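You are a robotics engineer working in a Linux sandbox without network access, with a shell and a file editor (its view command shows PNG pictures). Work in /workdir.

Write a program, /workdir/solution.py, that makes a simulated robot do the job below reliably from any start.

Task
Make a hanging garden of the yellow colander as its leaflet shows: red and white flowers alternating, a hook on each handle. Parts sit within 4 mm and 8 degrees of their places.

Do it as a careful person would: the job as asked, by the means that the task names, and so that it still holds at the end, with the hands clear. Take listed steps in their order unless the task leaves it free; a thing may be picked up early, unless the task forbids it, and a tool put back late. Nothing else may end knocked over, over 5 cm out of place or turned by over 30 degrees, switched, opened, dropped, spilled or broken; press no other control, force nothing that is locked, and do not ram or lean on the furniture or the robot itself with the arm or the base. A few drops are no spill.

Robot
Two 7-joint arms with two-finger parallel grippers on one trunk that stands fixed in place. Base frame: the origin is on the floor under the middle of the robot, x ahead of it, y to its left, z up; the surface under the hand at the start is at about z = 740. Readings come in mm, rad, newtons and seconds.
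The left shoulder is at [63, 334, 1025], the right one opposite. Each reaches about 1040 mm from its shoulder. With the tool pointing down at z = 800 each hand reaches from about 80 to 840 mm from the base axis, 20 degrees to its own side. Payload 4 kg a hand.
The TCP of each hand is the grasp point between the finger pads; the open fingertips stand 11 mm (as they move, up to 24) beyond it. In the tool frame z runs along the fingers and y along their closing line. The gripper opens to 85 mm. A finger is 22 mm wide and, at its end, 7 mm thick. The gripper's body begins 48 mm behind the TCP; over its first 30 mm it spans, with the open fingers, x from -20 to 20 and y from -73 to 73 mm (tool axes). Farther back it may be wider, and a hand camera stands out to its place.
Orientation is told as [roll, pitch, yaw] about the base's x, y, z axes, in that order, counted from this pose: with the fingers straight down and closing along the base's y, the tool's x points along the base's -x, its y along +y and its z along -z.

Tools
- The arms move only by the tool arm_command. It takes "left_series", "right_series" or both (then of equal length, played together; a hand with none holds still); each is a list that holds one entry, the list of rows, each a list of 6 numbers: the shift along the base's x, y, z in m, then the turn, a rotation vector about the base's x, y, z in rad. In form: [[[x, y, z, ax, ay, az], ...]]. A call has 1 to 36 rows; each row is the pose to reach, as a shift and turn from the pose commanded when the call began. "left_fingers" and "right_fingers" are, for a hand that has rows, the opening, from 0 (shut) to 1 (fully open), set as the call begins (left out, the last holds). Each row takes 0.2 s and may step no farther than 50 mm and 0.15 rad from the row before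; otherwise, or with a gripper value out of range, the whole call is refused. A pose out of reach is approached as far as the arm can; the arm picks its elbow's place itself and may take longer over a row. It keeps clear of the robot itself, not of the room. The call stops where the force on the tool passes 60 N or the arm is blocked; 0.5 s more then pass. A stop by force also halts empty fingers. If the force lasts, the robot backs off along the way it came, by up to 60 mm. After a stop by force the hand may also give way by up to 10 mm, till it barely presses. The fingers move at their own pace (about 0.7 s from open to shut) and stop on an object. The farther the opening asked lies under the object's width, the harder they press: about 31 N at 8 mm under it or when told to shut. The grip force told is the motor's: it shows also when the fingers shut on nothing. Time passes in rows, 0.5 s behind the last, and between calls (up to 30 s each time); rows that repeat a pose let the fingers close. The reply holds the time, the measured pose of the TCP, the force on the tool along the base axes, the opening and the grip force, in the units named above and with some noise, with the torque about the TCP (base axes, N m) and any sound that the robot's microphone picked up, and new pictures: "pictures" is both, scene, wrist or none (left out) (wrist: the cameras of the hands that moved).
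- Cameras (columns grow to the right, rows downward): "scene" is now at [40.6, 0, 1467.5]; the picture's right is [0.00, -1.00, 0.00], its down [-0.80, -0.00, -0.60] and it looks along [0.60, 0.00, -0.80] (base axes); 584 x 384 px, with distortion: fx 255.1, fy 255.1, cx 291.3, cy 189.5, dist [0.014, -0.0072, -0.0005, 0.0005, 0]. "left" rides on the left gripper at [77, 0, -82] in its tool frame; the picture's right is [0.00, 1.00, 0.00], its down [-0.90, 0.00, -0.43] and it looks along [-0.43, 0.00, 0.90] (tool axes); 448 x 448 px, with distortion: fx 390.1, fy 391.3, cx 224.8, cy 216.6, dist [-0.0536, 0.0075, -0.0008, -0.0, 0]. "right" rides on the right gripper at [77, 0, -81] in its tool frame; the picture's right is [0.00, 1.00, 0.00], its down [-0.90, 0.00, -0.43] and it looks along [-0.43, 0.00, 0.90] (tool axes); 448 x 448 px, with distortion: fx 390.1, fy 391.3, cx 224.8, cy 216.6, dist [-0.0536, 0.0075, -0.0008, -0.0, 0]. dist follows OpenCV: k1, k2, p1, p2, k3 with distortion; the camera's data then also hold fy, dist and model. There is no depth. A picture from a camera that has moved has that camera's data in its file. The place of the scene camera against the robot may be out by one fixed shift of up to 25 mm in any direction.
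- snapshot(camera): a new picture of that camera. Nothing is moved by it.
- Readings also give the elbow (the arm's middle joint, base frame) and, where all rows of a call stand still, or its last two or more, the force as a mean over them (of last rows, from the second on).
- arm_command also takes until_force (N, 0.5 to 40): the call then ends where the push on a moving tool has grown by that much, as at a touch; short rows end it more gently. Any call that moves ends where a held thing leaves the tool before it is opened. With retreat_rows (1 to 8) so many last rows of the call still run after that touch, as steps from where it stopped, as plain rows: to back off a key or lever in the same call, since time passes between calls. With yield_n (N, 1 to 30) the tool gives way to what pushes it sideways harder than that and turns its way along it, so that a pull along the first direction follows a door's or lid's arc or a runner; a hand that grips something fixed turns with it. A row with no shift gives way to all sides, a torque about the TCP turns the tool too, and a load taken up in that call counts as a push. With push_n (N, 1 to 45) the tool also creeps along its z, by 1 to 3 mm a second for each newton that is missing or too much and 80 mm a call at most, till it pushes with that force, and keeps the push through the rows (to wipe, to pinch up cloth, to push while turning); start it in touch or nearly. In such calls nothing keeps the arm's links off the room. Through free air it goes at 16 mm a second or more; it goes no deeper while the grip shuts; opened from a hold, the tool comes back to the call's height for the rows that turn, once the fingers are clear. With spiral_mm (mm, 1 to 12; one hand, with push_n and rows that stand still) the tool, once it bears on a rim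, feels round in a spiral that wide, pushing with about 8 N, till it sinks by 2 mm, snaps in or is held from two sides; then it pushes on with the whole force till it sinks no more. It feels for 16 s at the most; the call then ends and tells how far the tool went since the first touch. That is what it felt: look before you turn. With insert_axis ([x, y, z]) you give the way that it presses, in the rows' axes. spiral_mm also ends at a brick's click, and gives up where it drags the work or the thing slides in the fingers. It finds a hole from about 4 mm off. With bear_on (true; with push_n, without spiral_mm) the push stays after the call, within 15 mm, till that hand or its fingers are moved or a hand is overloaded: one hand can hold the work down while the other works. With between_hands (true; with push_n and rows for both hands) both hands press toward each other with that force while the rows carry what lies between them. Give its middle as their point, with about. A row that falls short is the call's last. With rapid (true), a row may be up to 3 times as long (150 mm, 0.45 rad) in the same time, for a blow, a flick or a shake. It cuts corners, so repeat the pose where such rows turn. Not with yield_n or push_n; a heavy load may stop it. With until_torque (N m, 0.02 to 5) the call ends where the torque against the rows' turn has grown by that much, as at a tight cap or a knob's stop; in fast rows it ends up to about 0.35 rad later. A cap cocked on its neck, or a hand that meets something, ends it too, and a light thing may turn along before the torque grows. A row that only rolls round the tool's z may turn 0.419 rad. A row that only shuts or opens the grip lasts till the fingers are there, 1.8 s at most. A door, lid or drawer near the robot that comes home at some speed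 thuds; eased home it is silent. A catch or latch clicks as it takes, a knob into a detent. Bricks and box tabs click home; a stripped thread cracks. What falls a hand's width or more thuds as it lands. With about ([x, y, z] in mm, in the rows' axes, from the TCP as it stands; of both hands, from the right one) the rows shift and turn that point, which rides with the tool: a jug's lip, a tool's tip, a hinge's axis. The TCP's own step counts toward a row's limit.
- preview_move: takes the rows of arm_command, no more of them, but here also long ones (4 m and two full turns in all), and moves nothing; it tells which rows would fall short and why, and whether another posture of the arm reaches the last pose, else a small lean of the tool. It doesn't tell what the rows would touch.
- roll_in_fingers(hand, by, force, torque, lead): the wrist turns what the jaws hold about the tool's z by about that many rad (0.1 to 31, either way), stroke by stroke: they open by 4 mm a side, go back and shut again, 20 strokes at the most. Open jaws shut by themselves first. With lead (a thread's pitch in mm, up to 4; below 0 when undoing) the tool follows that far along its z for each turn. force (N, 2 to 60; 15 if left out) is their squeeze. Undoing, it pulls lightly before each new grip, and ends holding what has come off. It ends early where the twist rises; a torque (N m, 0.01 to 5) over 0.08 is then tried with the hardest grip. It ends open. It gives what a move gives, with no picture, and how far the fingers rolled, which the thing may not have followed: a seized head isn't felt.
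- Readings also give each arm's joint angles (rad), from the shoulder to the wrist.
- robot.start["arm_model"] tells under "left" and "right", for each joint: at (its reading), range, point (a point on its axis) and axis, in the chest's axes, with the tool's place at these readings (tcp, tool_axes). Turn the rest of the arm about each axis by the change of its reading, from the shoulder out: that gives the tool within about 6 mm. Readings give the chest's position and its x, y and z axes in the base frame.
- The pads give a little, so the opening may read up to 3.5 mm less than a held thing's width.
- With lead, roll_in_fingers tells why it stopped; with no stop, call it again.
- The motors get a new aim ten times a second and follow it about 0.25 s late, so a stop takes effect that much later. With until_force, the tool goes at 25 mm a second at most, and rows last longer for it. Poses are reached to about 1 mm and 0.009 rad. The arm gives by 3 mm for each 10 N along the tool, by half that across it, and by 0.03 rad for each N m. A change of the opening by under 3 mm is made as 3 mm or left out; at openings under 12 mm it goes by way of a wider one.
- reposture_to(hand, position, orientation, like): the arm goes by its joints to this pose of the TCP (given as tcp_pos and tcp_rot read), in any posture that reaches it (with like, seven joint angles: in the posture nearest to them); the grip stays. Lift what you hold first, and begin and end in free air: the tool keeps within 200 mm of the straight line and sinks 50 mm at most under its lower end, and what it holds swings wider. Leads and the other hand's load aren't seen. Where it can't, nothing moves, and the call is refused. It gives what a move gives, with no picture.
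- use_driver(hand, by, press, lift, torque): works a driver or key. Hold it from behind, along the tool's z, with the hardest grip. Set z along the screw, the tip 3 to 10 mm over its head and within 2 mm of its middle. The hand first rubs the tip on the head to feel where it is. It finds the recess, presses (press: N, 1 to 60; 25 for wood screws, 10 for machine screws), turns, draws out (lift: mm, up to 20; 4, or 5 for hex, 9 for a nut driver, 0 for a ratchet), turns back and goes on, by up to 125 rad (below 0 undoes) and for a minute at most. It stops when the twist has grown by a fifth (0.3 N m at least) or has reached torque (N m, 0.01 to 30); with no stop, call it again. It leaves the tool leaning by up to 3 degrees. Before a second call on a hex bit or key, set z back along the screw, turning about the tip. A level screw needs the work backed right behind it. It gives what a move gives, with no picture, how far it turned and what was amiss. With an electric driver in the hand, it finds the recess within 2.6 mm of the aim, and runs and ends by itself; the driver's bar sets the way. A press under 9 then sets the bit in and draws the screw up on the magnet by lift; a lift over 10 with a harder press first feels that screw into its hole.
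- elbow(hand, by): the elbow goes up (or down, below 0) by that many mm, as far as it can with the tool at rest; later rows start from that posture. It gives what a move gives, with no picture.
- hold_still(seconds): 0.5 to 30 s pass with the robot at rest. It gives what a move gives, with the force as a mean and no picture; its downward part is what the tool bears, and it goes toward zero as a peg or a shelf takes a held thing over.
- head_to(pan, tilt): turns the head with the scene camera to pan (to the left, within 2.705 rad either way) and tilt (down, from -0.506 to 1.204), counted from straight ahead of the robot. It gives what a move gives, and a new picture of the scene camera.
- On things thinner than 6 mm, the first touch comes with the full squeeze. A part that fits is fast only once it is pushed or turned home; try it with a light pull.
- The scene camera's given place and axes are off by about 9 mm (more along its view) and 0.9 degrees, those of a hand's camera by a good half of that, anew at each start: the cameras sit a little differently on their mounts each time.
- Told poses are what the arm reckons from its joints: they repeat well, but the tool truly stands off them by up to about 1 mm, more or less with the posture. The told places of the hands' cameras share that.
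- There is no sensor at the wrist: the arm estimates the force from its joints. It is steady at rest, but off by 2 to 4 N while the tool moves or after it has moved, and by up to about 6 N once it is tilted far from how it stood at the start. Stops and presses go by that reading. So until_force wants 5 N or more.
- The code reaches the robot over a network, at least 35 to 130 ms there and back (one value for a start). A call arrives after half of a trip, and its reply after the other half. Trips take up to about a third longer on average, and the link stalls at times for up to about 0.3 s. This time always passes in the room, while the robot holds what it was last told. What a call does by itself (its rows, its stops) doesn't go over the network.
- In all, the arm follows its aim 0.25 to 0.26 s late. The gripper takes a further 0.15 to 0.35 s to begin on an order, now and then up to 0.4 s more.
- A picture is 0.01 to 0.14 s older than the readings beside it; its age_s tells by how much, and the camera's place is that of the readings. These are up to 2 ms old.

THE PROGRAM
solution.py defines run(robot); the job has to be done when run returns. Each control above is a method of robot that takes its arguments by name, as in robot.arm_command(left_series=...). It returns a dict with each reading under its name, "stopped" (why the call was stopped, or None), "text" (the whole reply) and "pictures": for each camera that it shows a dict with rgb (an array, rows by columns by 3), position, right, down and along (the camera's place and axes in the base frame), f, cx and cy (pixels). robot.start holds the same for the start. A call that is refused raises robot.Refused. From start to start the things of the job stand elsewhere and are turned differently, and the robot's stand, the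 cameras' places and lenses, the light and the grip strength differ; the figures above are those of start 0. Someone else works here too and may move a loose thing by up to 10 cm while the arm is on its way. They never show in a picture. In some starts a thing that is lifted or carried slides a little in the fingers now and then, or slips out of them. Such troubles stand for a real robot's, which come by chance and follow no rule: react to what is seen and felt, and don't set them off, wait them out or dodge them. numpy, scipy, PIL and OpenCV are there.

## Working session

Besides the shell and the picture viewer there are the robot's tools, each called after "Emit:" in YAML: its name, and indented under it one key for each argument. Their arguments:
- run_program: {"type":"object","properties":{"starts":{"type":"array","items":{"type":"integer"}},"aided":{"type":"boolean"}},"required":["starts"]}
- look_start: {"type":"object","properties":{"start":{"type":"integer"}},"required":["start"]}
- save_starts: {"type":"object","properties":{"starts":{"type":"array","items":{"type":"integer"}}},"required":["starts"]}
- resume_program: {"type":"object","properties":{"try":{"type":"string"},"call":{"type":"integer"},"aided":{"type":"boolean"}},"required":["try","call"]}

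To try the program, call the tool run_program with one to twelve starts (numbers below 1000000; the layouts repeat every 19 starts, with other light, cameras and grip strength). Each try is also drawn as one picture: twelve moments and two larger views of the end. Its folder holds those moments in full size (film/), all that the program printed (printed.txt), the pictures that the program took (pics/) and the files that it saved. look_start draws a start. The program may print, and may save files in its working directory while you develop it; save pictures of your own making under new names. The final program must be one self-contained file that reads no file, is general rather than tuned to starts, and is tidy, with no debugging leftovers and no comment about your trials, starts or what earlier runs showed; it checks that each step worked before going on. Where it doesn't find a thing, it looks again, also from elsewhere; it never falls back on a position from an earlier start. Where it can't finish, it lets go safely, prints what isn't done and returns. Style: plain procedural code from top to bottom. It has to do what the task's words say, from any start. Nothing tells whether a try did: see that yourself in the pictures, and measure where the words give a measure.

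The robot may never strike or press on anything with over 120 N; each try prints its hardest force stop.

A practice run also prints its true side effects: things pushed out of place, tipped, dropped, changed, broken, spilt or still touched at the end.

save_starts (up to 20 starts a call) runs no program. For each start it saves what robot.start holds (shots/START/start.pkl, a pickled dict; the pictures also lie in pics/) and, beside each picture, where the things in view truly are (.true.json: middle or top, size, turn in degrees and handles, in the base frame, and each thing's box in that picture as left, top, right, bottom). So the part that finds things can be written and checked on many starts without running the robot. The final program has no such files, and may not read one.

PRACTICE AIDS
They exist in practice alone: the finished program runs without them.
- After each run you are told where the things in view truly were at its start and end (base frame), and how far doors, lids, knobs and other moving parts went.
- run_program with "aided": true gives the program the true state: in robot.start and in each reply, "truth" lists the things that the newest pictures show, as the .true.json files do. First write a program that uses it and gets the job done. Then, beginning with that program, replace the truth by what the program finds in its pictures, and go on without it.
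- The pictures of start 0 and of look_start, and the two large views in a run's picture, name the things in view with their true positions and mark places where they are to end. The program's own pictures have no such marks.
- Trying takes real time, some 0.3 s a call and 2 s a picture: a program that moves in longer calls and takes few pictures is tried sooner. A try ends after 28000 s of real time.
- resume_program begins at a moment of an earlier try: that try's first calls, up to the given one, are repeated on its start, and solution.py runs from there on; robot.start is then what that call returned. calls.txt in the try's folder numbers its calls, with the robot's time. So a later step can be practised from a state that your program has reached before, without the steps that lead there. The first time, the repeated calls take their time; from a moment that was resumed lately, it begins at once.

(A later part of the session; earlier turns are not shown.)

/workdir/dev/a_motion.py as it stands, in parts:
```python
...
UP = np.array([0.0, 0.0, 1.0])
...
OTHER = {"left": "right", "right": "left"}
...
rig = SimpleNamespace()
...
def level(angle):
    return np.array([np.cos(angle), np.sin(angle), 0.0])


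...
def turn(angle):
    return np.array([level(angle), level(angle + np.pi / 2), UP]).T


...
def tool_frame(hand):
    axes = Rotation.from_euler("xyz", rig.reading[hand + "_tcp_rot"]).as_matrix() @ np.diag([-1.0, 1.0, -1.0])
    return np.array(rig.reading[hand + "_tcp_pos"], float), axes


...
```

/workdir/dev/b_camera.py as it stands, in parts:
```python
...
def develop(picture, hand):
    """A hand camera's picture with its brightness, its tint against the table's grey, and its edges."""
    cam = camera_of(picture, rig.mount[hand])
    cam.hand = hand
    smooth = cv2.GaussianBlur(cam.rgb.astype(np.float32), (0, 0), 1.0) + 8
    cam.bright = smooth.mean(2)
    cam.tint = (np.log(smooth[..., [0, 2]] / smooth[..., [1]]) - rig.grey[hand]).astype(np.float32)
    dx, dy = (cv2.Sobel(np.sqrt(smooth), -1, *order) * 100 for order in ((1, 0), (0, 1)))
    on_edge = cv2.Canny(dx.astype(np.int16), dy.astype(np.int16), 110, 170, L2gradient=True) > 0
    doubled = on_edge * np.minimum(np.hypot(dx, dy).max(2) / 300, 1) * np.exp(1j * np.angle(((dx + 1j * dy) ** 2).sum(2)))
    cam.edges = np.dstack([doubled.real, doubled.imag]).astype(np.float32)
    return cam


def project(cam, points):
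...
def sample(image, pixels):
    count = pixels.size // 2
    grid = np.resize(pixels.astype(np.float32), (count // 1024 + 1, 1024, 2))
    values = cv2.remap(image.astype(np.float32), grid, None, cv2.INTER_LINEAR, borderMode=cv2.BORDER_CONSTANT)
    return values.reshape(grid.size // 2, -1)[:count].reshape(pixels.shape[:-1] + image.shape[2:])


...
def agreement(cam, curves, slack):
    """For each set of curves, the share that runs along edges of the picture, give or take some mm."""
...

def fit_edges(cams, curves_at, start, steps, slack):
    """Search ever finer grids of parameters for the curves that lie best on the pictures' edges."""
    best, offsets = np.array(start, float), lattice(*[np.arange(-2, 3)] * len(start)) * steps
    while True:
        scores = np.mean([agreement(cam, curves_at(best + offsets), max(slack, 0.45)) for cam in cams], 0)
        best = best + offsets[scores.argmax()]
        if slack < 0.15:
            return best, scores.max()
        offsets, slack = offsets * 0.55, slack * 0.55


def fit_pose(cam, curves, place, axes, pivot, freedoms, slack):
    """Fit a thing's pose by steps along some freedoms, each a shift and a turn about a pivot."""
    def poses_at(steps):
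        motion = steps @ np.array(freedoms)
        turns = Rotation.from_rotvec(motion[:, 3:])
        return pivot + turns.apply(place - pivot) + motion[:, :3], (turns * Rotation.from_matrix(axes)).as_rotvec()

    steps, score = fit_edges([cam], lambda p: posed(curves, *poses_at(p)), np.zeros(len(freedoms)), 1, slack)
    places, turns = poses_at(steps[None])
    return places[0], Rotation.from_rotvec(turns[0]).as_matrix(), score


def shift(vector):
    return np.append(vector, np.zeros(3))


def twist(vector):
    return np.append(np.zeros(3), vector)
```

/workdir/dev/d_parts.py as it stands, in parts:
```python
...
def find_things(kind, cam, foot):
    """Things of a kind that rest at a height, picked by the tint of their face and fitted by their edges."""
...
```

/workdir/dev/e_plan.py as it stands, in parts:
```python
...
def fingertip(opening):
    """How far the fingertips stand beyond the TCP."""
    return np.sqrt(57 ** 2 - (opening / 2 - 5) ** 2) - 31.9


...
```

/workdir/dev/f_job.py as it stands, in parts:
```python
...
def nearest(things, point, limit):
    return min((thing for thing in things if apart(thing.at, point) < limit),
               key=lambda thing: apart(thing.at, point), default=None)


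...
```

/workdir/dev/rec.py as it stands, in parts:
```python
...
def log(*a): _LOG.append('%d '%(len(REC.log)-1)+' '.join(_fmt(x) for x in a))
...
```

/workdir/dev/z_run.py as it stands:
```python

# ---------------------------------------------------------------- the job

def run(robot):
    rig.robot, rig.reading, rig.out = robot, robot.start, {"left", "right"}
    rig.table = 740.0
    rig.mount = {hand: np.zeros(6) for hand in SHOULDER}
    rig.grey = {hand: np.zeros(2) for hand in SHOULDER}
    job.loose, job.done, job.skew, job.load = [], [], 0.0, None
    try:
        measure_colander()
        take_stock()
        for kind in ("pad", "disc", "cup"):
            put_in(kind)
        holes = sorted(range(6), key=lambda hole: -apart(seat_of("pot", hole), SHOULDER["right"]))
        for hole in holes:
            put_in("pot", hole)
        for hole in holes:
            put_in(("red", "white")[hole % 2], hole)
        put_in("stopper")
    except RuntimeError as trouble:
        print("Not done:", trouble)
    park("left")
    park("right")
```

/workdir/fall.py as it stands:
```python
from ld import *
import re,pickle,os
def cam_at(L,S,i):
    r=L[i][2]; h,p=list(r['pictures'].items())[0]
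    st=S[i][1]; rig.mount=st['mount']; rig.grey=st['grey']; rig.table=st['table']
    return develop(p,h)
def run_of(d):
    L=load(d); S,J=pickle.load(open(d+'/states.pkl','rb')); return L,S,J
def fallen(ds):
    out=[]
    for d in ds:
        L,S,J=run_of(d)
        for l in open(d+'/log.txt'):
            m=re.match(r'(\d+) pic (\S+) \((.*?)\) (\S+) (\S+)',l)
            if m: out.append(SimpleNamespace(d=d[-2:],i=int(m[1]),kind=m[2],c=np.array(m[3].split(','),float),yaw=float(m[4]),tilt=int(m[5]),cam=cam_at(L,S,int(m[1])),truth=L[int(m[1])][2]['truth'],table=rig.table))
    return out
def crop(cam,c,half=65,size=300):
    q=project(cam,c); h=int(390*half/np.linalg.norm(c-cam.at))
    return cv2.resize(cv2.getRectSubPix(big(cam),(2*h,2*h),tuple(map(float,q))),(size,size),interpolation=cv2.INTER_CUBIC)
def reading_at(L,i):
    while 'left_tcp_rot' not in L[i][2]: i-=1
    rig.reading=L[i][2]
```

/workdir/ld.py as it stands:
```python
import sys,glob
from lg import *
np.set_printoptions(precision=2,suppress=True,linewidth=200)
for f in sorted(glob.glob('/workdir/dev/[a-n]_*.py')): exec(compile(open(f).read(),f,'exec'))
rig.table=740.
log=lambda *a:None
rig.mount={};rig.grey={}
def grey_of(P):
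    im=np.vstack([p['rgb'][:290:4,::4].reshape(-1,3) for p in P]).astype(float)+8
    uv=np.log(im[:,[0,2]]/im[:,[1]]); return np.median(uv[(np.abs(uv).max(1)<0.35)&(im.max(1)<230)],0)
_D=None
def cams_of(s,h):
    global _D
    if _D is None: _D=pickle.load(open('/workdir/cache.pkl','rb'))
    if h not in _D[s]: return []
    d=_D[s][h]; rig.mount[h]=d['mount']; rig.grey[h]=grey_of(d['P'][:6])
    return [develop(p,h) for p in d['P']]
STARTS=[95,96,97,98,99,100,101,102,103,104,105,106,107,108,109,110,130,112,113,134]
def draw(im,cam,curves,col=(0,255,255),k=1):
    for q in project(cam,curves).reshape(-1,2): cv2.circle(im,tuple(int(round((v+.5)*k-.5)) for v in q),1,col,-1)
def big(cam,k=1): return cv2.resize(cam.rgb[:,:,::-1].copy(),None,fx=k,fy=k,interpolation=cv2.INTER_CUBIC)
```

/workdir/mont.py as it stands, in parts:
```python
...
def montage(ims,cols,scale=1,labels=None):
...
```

View /tmp/m2.png

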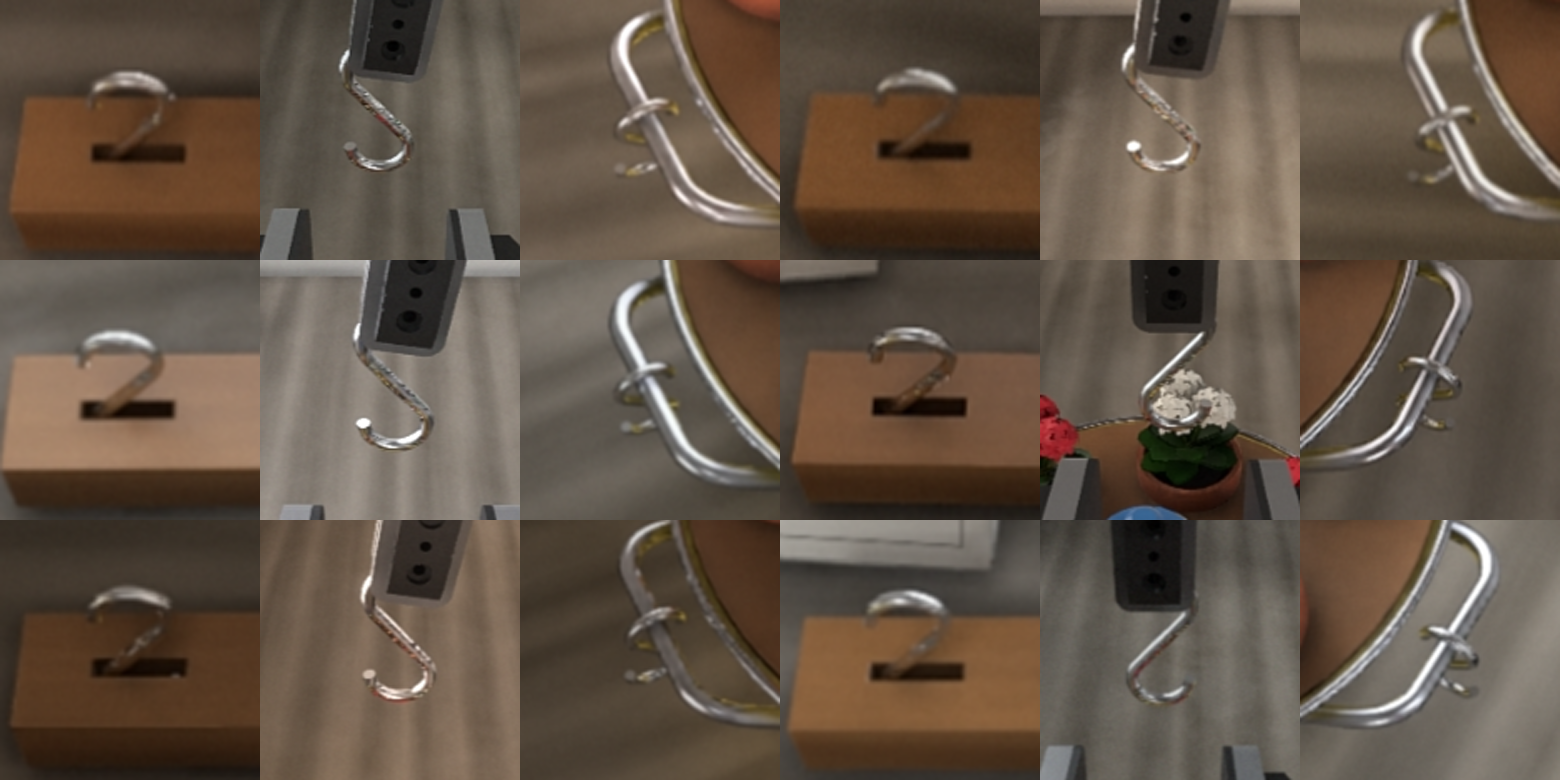

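```bash
cd /workdir; python - <<'E'
s=open('dev/b_camera.py').read()
s=s.replace('''def fit_edges(cams, curves_at, start, steps, slack):''','''def wire_agreement(cam, curves, slack):
    """For each set of curves, how well they follow a shiny wire: one that differs from what is on both its sides."""
    scale = cam.lens[0, 0] / np.linalg.norm(curves.reshape(-1, 3).mean(0) - cam.at)
    size = int(7 * scale) * 2 + 1
    if size not in cam.wires:
        smooth = cv2.GaussianBlur(cam.rgb, (0, 0), 0.7)
        odd = np.linalg.norm(np.log((smooth + 20.0) / (cv2.medianBlur(smooth, size) + 20.0)), axis=2)
        cam.wires[size] = np.clip(odd / 0.16 - 0.3, 0, 1).astype(np.float32)
    field, pixels = cv2.GaussianBlur(cam.wires[size], (0, 0), max(slack, 0.7) * scale), project(cam, curves)
    across = np.gradient(pixels, axis=-2)[..., ::-1] * (1, -1)
    across *= (3.4 + slack) * scale / (np.linalg.norm(across, axis=-1, keepdims=True) + 1e-9)
    return (sample(field, pixels) - (sample(field, pixels + across) + sample(field, pixels - across)) / 2).mean((-1, -2))


def fit_edges(cams, curves_at, start, steps, slack, measure=agreement):''')
s=s.replace("scores = np.mean([agreement(cam, curves_at","scores = np.mean([measure(cam, curves_at")
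s=s.replace("def fit_pose(cam, curves, place, axes, pivot, freedoms, slack):","def fit_pose(cam, curves, place, axes, pivot, freedoms, slack, measure=agreement):")
s=s.replace("np.zeros(len(freedoms)), 1, slack)","np.zeros(len(freedoms)), 1, slack, measure)")
s=s.replace("    cam.hand = hand\n","    cam.hand, cam.wires = hand, {}\n")
open('dev/b_camera.py','w').write(s)
E
cat > th.py <<'E'
from fall import *
angles = np.linspace(-0.1, np.pi + 0.73, 21); arc = 10 * np.c_[np.cos(angles), 0 * angles, np.sin(angles)]
half=np.vstack([arc, arc[-1] + np.outer(np.arange(1, 6) / 5, (7.45, 0, -8.33))]); HOOK=np.array([half,-half-30*UP])
ims=[]
def show(c,cen,h,P):
    im=big(c); D=np.dstack([(list(c.wires.values())[0]*255).astype(np.uint8)]*3); q=project(c,cen); r=int(390*h/np.linalg.norm(cen-c.at)); o=[]
    for x in (im,D):
        x=cv2.resize(cv2.getRectSubPix(x,(2*r,2*r),tuple(map(float,q))),(200,200),interpolation=cv2.INTER_CUBIC)
        for p in project(c,P).reshape(-1,2): cv2.circle(x,tuple(int(round(v)) for v in (p-q)*100/r+99.5),1,(0,0,255),-1)
        o.append(x)
    return o
for s in (1,6,7,9,10,12,13,5,11):
    d='runs/015_start%d'%s; L,S,J=run_of(d); ll=open(d+'/log.txt').read().split('\n')
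    g=lambda w:[int(l.split()[0]) for l in ll if len(l.split())>1 and l.split()[1]==w]
    for n,i in enumerate(sorted(set(g('slot')))):
        b=[t for t in S[i][0]['loose'] if t.kind=='block'][0]; c=cam_at(L,S,i); b=nearest(find_things('block',c,rig.table),b.at,30); o=[]
        for al in (32.5,-32.5):
            loop=b.at+al*level(b.yaw)+45*UP
            F=[fit_pose(c,HOOK[:1],loop,turn(y),loop-40*UP,[shift(.5*level(y)),twist(.02*level(y)),twist(.02*level(y+np.pi/2))],.8,wire_agreement) for y in (b.yaw,b.yaw+np.pi)]
            o.append('%.2f %.2f %s'%(F[0][2],F[1][2],((F[0][0]-loop)@turn(b.yaw)).round(1)))
            if al>0 and n==0 and len(ims)<32: ims+=show(c,loop-10*UP,35,HOOK[:1]@F[0][1].T+F[0][0])
        print(s,'slot',o)
    for n,i in enumerate(g('shown')):
        c=cam_at(L,S,i); reading_at(L,i); h=OTHER[c.hand]; pos,tool=tool_frame(h); loop=pos+tool[:,2]*(3.5+fingertip(4))
        F=[fit_pose(c,HOOK,loop,turn(f),loop+8*UP,[shift((1.5,0,0)),shift(1.5*UP),twist((0,.06,0))],1.5,wire_agreement)+(f,) for f in (0,np.pi)]
        f=max(F,key=lambda f:f[2]); print(s,'shown',(f[0]-loop).round(1),np.degrees(Rotation.from_matrix(f[1]@turn(-f[3])).as_rotvec()[1]).round(1),[round(float(x[2]),2) for x in F],[l for l in ll if l.startswith('%d   shown'%i)][0].split('T')[-1])
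        if n==0 and len(ims)<32: ims+=show(c,loop-15*UP,40,HOOK@f[1].T+f[0])
cv2.imwrite('/tmp/m.png',montage(ims,8))
E
python th.py
```

```text
1 slot ['0.31 0.17 [ 0.2 -3.1 -0.1]', '0.19 0.15 [ 0.1 -0.4 -0. ]']
1 slot ['0.31 0.18 [ 4.2  0.  -0.1]', '0.24 0.24 [ 1.7 -1.5 -0.2]']
1 shown [1.3 0.  2.8] 0.3 [0.29, 0.39] [256.0 -174.1 -286.2] yaw -92 tilt 3
1 shown [1.4 0.  4.3] 3.3 [0.22, 0.33] [0.7 -0.2 -40.1] yaw 0 tilt 3
6 slot ['0.49 0.41 [-0.9 -3.  -0.1]', '0.43 0.30 [-0.6  0.4 -0. ]']
6 slot ['0.49 0.42 [ 0.8 -3.2 -0.1]', '0.27 0.28 [-0.4 -2.  -0.1]']
6 shown [3.8 0.  2.2] 1.5 [0.31, 0.4] [233.1 -112.0 -285.5] yaw -80 tilt 3
6 shown [2.  0.  2.4] 3.2 [0.27, 0.33] [-0.3 0.2 -40.6] yaw 0 tilt 0
7 slot ['0.52 0.43 [-0.7 -2.1 -0.1]', '0.54 0.53 [-0.3  1.1 -0.1]']
7 slot ['0.45 0.36 [-0.8 -2.2 -0.1]', '-0.01 -0.00 [-5.2  0.1 -0.1]']
7 shown [0.6 0.  0.9] -1.2 [0.3, 0.33] [231.1 -146.4 -286.4] yaw -104 tilt 3
7 shown [-0.6  0.   0. ] -0.6 [0.42, 0.37] [-1.1 -0.2 -41.0] yaw 180 tilt 1
9 slot ['0.60 0.47 [-0.1 -1.7 -0.1]', '0.54 0.47 [-0.1  1.6 -0.1]']
9 slot ['0.05 0.05 [ 3.1  0.6 -0.1]', '0.54 0.51 [ 0.   1.3 -0. ]']
9 shown [-0.7  0.  -3.6] 12.2 [0.21, 0.22] [-0.6 0.3 -40.9] yaw 180 tilt 1
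9 shown [-2.5  0.  -2.6] 8.3 [0.14, 0.19]  none
12 slot ['0.38 0.25 [-0.2 -3.2 -0.2]', '0.32 0.26 [ 0. -0. -0.]']
12 slot ['0.41 0.31 [-0.4 -2.7 -0.2]', '0.22 0.22 [ 4.5  0.1 -0.1]']
12 shown [3.7 0.  2.3] 0.6 [0.32, 0.48] [258.9 -288.0 -286.3] yaw -92 tilt 3
12 shown [2.5 0.  2.7] 2.6 [0.26, 0.44] [0.8 -0.2 -41.3] yaw -1 tilt 1
5 slot ['0.32 0.21 [ 0.3 -2.  -0.1]', '0.52 0.35 [-0.3  0.6 -0. ]']
5 slot ['0.16 0.16 [ 3.9 -0.3 -0.1]', '0.51 0.30 [ 0.   0.3 -0. ]']
5 shown [-0.6  0.   0.3] 0.8 [0.37, 0.21] [-0.4 0.3 -41.1] yaw -180 tilt 1
5 shown [2.9 0.  1.4] 3.2 [0.29, 0.29]  none
11 slot ['0.43 0.33 [-0.3 -2.3 -0.1]', '0.34 0.38 [-0.1  0.7 -0. ]']
11 slot ['0.20 0.20 [-1.7 -1.7 -0. ]', '0.35 0.39 [-0.   1.1 -0.1]']
11 shown [1.2 0.  0.7] -2.2 [0.4, 0.26] [0.9 -0.2 -41.9] yaw -180 tilt 1
11 shown [-0.4  0.   0.5] 1.4 [0.3, 0.37] [-166.6 243.6 -211.7] yaw -180 tilt 1
```

```bash
cd /workdir; ls; ls dev exp; cat build.sh; wc -l dev/*; cat dev/a_motion.py dev/b_camera.py
```

```text
__pycache__
ba1.pkl
ba1.py
ba2.pkl
ba2.py
build.sh
bx.sh
cache.pkl
dev
exp
fall.py
fallen.pkl
geo.py
ld.py
lf.pkl
lg.py
me.py
me2.py
me3.py
mont.py
old
pics
res.pkl
rs.py
runs
shots
shown.pkl
solution.py
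start0
sv.py
t1.py
t2.py
t3.py
t4.py
t5.py
t6.py
t7.py
t8.py
t9.py
tf.py
tf2.py
th.py
tr.py
ts.py
v
world.pkl
dev:
a_motion.py
b_camera.py
c_colander.py
d_parts.py
e_plan.py
f_job.py
g_hooks.py
rec.py
z_run.py

exp:
e1.py
e2.py
e3.py
e4.py
#!/bin/bash
cd /workdir/dev
if [ "$1" = final ]; then cat [a-n]_*.py z_run.py | grep -v '#DEV' > ../solution.py; else cat [a-n]_*.py z_run.py rec.py > ../solution.py; fi
cd ..; python -m py_compile solution.py; wc -l solution.py
  208 dev/a_motion.py
  140 dev/b_camera.py
  131 dev/c_colander.py
  146 dev/d_parts.py
  231 dev/e_plan.py
  262 dev/f_job.py
  125 dev/g_hooks.py
   40 dev/rec.py
   24 dev/z_run.py
 1307 total
"""Build the hanging garden in the yellow colander, in the order of its leaflet.

Lengths are in mm and angles in rad, in the robot's base frame. A hand's attitude is a heading (the
side that its camera is on) and a lean (how far the fingers point that way instead of straight
down), so the closing line is always level.
"""
from types import SimpleNamespace

import cv2
import numpy as np
from scipy import ndimage
from scipy.optimize import least_squares
from scipy.spatial import cKDTree
from scipy.spatial.transform import Rotation

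UP = np.array([0.0, 0.0, 1.0])
SHOULDER = {"left": np.array([60.0, 330.0, 1025.0]), "right": np.array([60.0, -330.0, 1025.0])}
OTHER = {"left": "right", "right": "left"}
UPPER_ARM, FOREARM, WRIST_BACK = 420.8, 314.4, 309.5
MIN_REACH, MAX_REACH = 280.0, 724.0
CAMERA_AT = np.array([77.0, 0.0, -82.0])
CAMERA_ALONG = np.array([-0.43, 0.0, 0.903])
LOOK_DOWN = 0.44

rig = SimpleNamespace()
job = SimpleNamespace()


# ---------------------------------------------------------------- moving the arms

def wrap(angle, period=2 * np.pi):
    return (angle + period / 2) % period - period / 2


def level(angle):
    return np.array([np.cos(angle), np.sin(angle), 0.0])


def bearing(vector):
    return np.arctan2(vector[1], vector[0])


def turn(angle):
    return np.array([level(angle), level(angle + np.pi / 2), UP]).T


def apart(a, b):
    return np.hypot(a[0] - b[0], a[1] - b[1])


def tool_axes(heading, lean):
    ahead = level(heading)
    return np.array([ahead * np.cos(lean) + UP * np.sin(lean), level(heading - np.pi / 2),
                     ahead * np.sin(lean) - UP * np.cos(lean)]).T


def outward(hand, point):
    return bearing(np.asarray(point)[:2] - SHOULDER[hand][:2])


def unwound(hand, point, heading):
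    """The heading that the wrist reaches without turning the camera past the shoulder."""
    return outward(hand, point) + wrap(heading - outward(hand, point))


def tool_frame(hand):
    axes = Rotation.from_euler("xyz", rig.reading[hand + "_tcp_rot"]).as_matrix() @ np.diag([-1.0, 1.0, -1.0])
    return np.array(rig.reading[hand + "_tcp_pos"], float), axes


def tool_pose(hand):
    pos, axes = tool_frame(hand)
    return pos, unwound(hand, pos, np.arctan2(axes[0, 1], -axes[1, 1])), np.arctan2(axes[2, 0], -axes[2, 2])


def wrist_from_shoulder(hand, pos, heading, lean):
    return pos - WRIST_BACK * tool_axes(heading, lean)[:, 2] - SHOULDER[hand]


def within_reach(hand, pos, heading, lean):
    """The point itself, or the nearest one at that height that the arm reaches."""
    wrist = wrist_from_shoulder(hand, pos, heading, lean)
    limits = np.sqrt(np.maximum(np.array([MIN_REACH, MAX_REACH]) ** 2 - wrist[2] ** 2, 1.0))
    return pos + np.append(wrist[:2], 0.0) * (np.clip(1.0, *limits / np.hypot(*wrist[:2])) - 1)


def elbow_up(hand, pos, heading, lean):
    """Joint angles for a pose with the elbow right above the line from shoulder to wrist."""
    wrist = wrist_from_shoulder(hand, pos, heading, lean)
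    span = np.linalg.norm(wrist)
    bend = np.arccos(np.clip((span ** 2 - UPPER_ARM ** 2 - FOREARM ** 2) / (2 * UPPER_ARM * FOREARM), -1, 1))
    slant = np.arccos(wrist[2] / span) - np.arctan2(FOREARM * np.sin(bend), UPPER_ARM + FOREARM * np.cos(bend))
    forearm = Rotation.from_euler("ZY", [bearing(wrist), slant + bend]).as_matrix()
    tool = forearm.T @ tool_axes(heading, lean) @ turn(np.pi)
    roll = wrap(bearing(tool[:, 2]), np.pi)
    tool = turn(-roll) @ tool
    side = np.sign(SHOULDER[hand][1])
    return np.array([-side * bearing(wrist), slant, 0.0, bend, side * roll, np.arctan2(tool[0, 2], tool[2, 2]),
                     side * np.arctan2(tool[1, 0], tool[1, 1])])


def command(hand, rows, opening=None, **options):
    options[hand + "_series"] = [np.array(rows, float).tolist()]
    if opening is not None:
        options[hand + "_fingers"] = float(np.clip(opening / 85, 0, 1))
    rig.reading = rig.robot.arm_command(**options)
    return rig.reading["stopped"]


def move(hand, pos, heading=None, lean=None, opening=None, step=36.0, settle=1, **options):
    """Go straight to a pose. Returns why the move was stopped, or None."""
    pos0, heading0, lean0 = tool_pose(hand)
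    pos = np.asarray(pos, float)
    heading = heading0 if heading is None else unwound(hand, pos, heading)
    lean = lean0 if lean is None else lean
    angle = np.hypot(heading - heading0, lean - lean0)
    count = int(max(1, np.ceil(np.linalg.norm(pos - pos0) / step), np.ceil(angle / 0.11)))
    shares = list(np.arange(1, count + 1) / count) + [1.0] * settle
    for first in range(0, len(shares), 24):
        here, axes = tool_frame(hand)
        rows = []
        for share in shares[first:first + 24]:
            attitude = heading0 + (heading - heading0) * share, lean0 + (lean - lean0) * share
            point = within_reach(hand, pos0 + (pos - pos0) * share, *attitude) if share < 1 else pos
            rows.append([*(point - here) / 1000, *Rotation.from_matrix(tool_axes(*attitude) @ axes.T).as_rotvec()])
        if command(hand, rows, opening, **options):
            break
    return rig.reading["stopped"]


def move_exactly(hand, pos, heading, lean, **options):
    stopped = move(hand, pos, heading, lean, **options)
    for _ in range(2):
        if not stopped and np.linalg.norm(tool_frame(hand)[0] - pos) > 0.7:
            stopped = move(hand, pos, heading, lean)
    return stopped


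def set_fingers(hand, opening):
    """Ask for an opening, and return what it is once the fingers have come to rest."""
    command(hand, np.zeros((5, 6)), opening)
    for _ in range(4):
        before = rig.reading[hand + "_opening"]
        command(hand, np.zeros((1, 6)))
        if abs(rig.reading[hand + "_opening"] - before) < 0.8:
            break
    return rig.reading[hand + "_opening"]


def rise(hand, height, **options):
    pos, heading, lean = tool_pose(hand)
    if pos[2] < height - 2:
        return move(hand, within_reach(hand, np.array([pos[0], pos[1], height]), heading, lean), **options)
    return None


def swing(hand, pos, heading, lean):
    """Cross free air by the joints, which keeps the elbow up, in short legs, which keep the way straight."""
    start, goal = np.hstack(tool_pose(hand)), np.hstack([pos, unwound(hand, pos, heading), lean])
    legs = int(max(np.linalg.norm((goal - start)[:3]) / 300, abs(goal - start)[3] / 2.2)) + 1
    for leg in np.linspace(start, goal, legs + 1)[1:]:
        pose = within_reach(hand, leg[:3], *leg[3:]), *leg[3:]
        angles = Rotation.from_matrix(tool_axes(*leg[3:]) @ np.diag([-1.0, 1.0, -1.0])).as_euler("xyz")
        try:
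            rig.reading = rig.robot.reposture_to(hand=hand, position=pose[0].tolist(), orientation=angles.tolist(),
                                                 like=elbow_up(hand, *pose).tolist())
        except rig.robot.Refused:
            log('REFUSED', hand, pose)  #DEV
            move(hand, *pose)
        if rig.reading["stopped"]:
            return rig.reading["stopped"]
    return None


def travel(hand, pos, heading, lean, height):
    """Go up to a safe height and across to above a point."""
    goal = within_reach(hand, np.array([pos[0], pos[1], max(height, pos[2])]), heading, lean)
    return rise(hand, height, settle=0) or swing(hand, goal, heading, lean)


def reaches(hand, pos, heading, lean):
    limits = np.array(rig.robot.start["arm_model"][hand]["range"])
    angles = elbow_up(hand, pos, heading, lean)
    return (MIN_REACH <= np.linalg.norm(wrist_from_shoulder(hand, pos, heading, lean)) <= MAX_REACH
            and (angles > limits[:, 0] + 0.06).all() and (angles < limits[:, 1] - 0.06).all())


def park(hand):
    if hand in rig.out:
        travel(hand, np.array([400.0, np.sign(SHOULDER[hand][1]) * 400.0, 1100.0]), 0.0, 0.0, rig.table + 300)
        rig.out.remove(hand)


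def take_turn(hand):
    """Clear the table for one hand."""
    park(OTHER[hand])
    rig.out.add(hand)


def view(hand, target, distance, spin=0.0, lean=LOOK_DOWN):
    """Take a picture of a point from above with an empty hand."""
    take_turn(hand)
    heading = outward(hand, target) + spin
    pos = target - tool_axes(heading, lean) @ (CAMERA_AT + CAMERA_ALONG * distance)
    pos = within_reach(hand, pos, heading, lean)
    if travel(hand, pos, heading, lean, rig.table + 270) or (pos[2] < rig.table + 270 and move(hand, pos, heading, lean)):
        raise RuntimeError("the %s arm was stopped on its way" % hand)
    return snapshot(hand)


# ---------------------------------------------------------------- cameras

def camera_of(picture, mount):
    """A picture with its camera's place, corrected by the measured error of the mount."""
    axes = Rotation.from_matrix(np.array([picture["right"], picture["down"], picture["along"]]).T).as_matrix()
    lens = np.array([[picture["f"], 0, picture["cx"]], [0, picture["fy"], picture["cy"]], [0, 0, 1.0]])
    return SimpleNamespace(at=picture["position"] + axes @ mount[:3], lens=lens, picture=picture,
                           axes=axes @ Rotation.from_rotvec(mount[3:]).as_matrix(),
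                           dist=np.array(picture["dist"], float), rgb=picture["rgb"])


def snapshot(hand):
    return develop(rig.robot.snapshot(camera=hand)["pictures"][hand], hand)


def develop(picture, hand):
    """A hand camera's picture with its brightness, its tint against the table's grey, and its edges."""
    cam = camera_of(picture, rig.mount[hand])
    cam.hand, cam.wires = hand, {}
    smooth = cv2.GaussianBlur(cam.rgb.astype(np.float32), (0, 0), 1.0) + 8
    cam.bright = smooth.mean(2)
    cam.tint = (np.log(smooth[..., [0, 2]] / smooth[..., [1]]) - rig.grey[hand]).astype(np.float32)
    dx, dy = (cv2.Sobel(np.sqrt(smooth), -1, *order) * 100 for order in ((1, 0), (0, 1)))
    on_edge = cv2.Canny(dx.astype(np.int16), dy.astype(np.int16), 110, 170, L2gradient=True) > 0
    doubled = on_edge * np.minimum(np.hypot(dx, dy).max(2) / 300, 1) * np.exp(1j * np.angle(((dx + 1j * dy) ** 2).sum(2)))
    cam.edges = np.dstack([doubled.real, doubled.imag]).astype(np.float32)
    return cam


def project(cam, points):
    local = (np.asarray(points, float) - cam.at) @ cam.axes
    x, y = np.moveaxis(np.clip(local[..., :2] / np.maximum(local[..., 2:], 1.0), -1.6, 1.6), -1, 0)
    k1, k2, p1, p2, k3 = cam.dist
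    r2 = x * x + y * y
    gain = 1 + r2 * (k1 + r2 * (k2 + r2 * k3))
    bent = np.stack([x * gain + 2 * p1 * x * y + p2 * (r2 + 2 * x * x),
                     y * gain + 2 * p2 * x * y + p1 * (r2 + 2 * y * y)], -1)
    return bent * np.diag(cam.lens)[:2] + cam.lens[:2, 2]


def unproject(cam, pixels, height):
    """Where the rays of pixels reach a height."""
    flat = cv2.undistortPoints(np.asarray(pixels, float).reshape(-1, 1, 2), cam.lens, cam.dist).reshape(-1, 2)
    rays = np.c_[flat, np.ones(len(flat))] @ cam.axes.T
    return cam.at + rays * ((height - cam.at[2]) / np.minimum(rays[:, 2], -0.05))[:, None]


def sample(image, pixels):
    count = pixels.size // 2
    grid = np.resize(pixels.astype(np.float32), (count // 1024 + 1, 1024, 2))
    values = cv2.remap(image.astype(np.float32), grid, None, cv2.INTER_LINEAR, borderMode=cv2.BORDER_CONSTANT)
    return values.reshape(grid.size // 2, -1)[:count].reshape(pixels.shape[:-1] + image.shape[2:])


def blobs(mask, least=1):
    """Masks of the connected parts of a mask, the largest first."""
    count, labels, stats, _ = cv2.connectedComponentsWithStats(mask.astype(np.uint8))
    order = sorted(range(1, count), key=lambda i: -stats[i, 4])
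    return [labels == i for i in order if stats[i, 4] >= least]


def middle_of(mask):
    return np.argwhere(mask).mean(0)[::-1]


def ring(radius, height, centre=(0.0, 0.0), count=24):
    angles = np.arange(count) * 2 * np.pi / count
    return np.c_[centre[0] + radius * np.cos(angles), centre[1] + radius * np.sin(angles), np.full(count, height)]


def lines(corners, count=12):
    return np.array([np.linspace(a, b, count + 2)[1:-1] for a, b in zip(corners, corners[1:])])


def lattice(*ranges):
    return np.stack(np.meshgrid(*ranges, indexing="ij"), -1).reshape(-1, len(ranges))


def posed(curves, places, turns):
    """Copies of some curves at several places, each turned by its rotation vector."""
    turned = curves.reshape(-1, 3) @ Rotation.from_rotvec(turns).as_matrix().transpose(0, 2, 1)
    return (turned + places[:, None]).reshape((-1,) + curves.shape)


def agreement(cam, curves, slack):
    """For each set of curves, the share that runs along edges of the picture, give or take some mm."""
    pixels = project(cam, curves)
    blur = max(0.8, slack * cam.lens[0, 0] / np.linalg.norm(curves.reshape(-1, 3).mean(0) - cam.at))
    field = cv2.GaussianBlur(cam.edges, (0, 0), blur) * blur * 2.3
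    field /= np.maximum(1, np.linalg.norm(field, axis=2, keepdims=True))
    dx, dy = np.moveaxis(np.gradient(pixels, axis=-2), -1, 0)
    seen = sample(field, pixels)
    return ((seen[..., 0] * (dy * dy - dx * dx) - seen[..., 1] * 2 * dx * dy) / (dx * dx + dy * dy + 1e-9)).mean((-1, -2))


def wire_agreement(cam, curves, slack):
    """For each set of curves, how well they follow a shiny wire: one that differs from what is on both its sides."""
    scale = cam.lens[0, 0] / np.linalg.norm(curves.reshape(-1, 3).mean(0) - cam.at)
    size = int(7 * scale) * 2 + 1
    if size not in cam.wires:
        smooth = cv2.GaussianBlur(cam.rgb, (0, 0), 0.7)
        odd = np.linalg.norm(np.log((smooth + 20.0) / (cv2.medianBlur(smooth, size) + 20.0)), axis=2)
        cam.wires[size] = np.clip(odd / 0.16 - 0.3, 0, 1).astype(np.float32)
    field, pixels = cv2.GaussianBlur(cam.wires[size], (0, 0), max(slack, 0.7) * scale), project(cam, curves)
    across = np.gradient(pixels, axis=-2)[..., ::-1] * (1, -1)
    across *= (3.4 + slack) * scale / (np.linalg.norm(across, axis=-1, keepdims=True) + 1e-9)
    return (sample(field, pixels) - (sample(field, pixels + across) + sample(field, pixels - across)) / 2).mean((-1, -2))


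def fit_edges(cams, curves_at, start, steps, slack, measure=agreement):
    """Search ever finer grids of parameters for the curves that lie best on the pictures' edges."""
    best, offsets = np.array(start, float), lattice(*[np.arange(-2, 3)] * len(start)) * steps
    while True:
        scores = np.mean([measure(cam, curves_at(best + offsets), max(slack, 0.45)) for cam in cams], 0)
        best = best + offsets[scores.argmax()]
        if slack < 0.15:
            return best, scores.max()
        offsets, slack = offsets * 0.55, slack * 0.55


def fit_pose(cam, curves, place, axes, pivot, freedoms, slack, measure=agreement):
    """Fit a thing's pose by steps along some freedoms, each a shift and a turn about a pivot."""
    def poses_at(steps):
        motion = steps @ np.array(freedoms)
        turns = Rotation.from_rotvec(motion[:, 3:])
        return pivot + turns.apply(place - pivot) + motion[:, :3], (turns * Rotation.from_matrix(axes)).as_rotvec()

    steps, score = fit_edges([cam], lambda p: posed(curves, *poses_at(p)), np.zeros(len(freedoms)), 1, slack, measure)
    places, turns = poses_at(steps[None])
    return places[0], Rotation.from_rotvec(turns[0]).as_matrix(), score


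def shift(vector):
    return np.append(vector, np.zeros(3))


def twist(vector):
    return np.append(np.zeros(3), vector)
```

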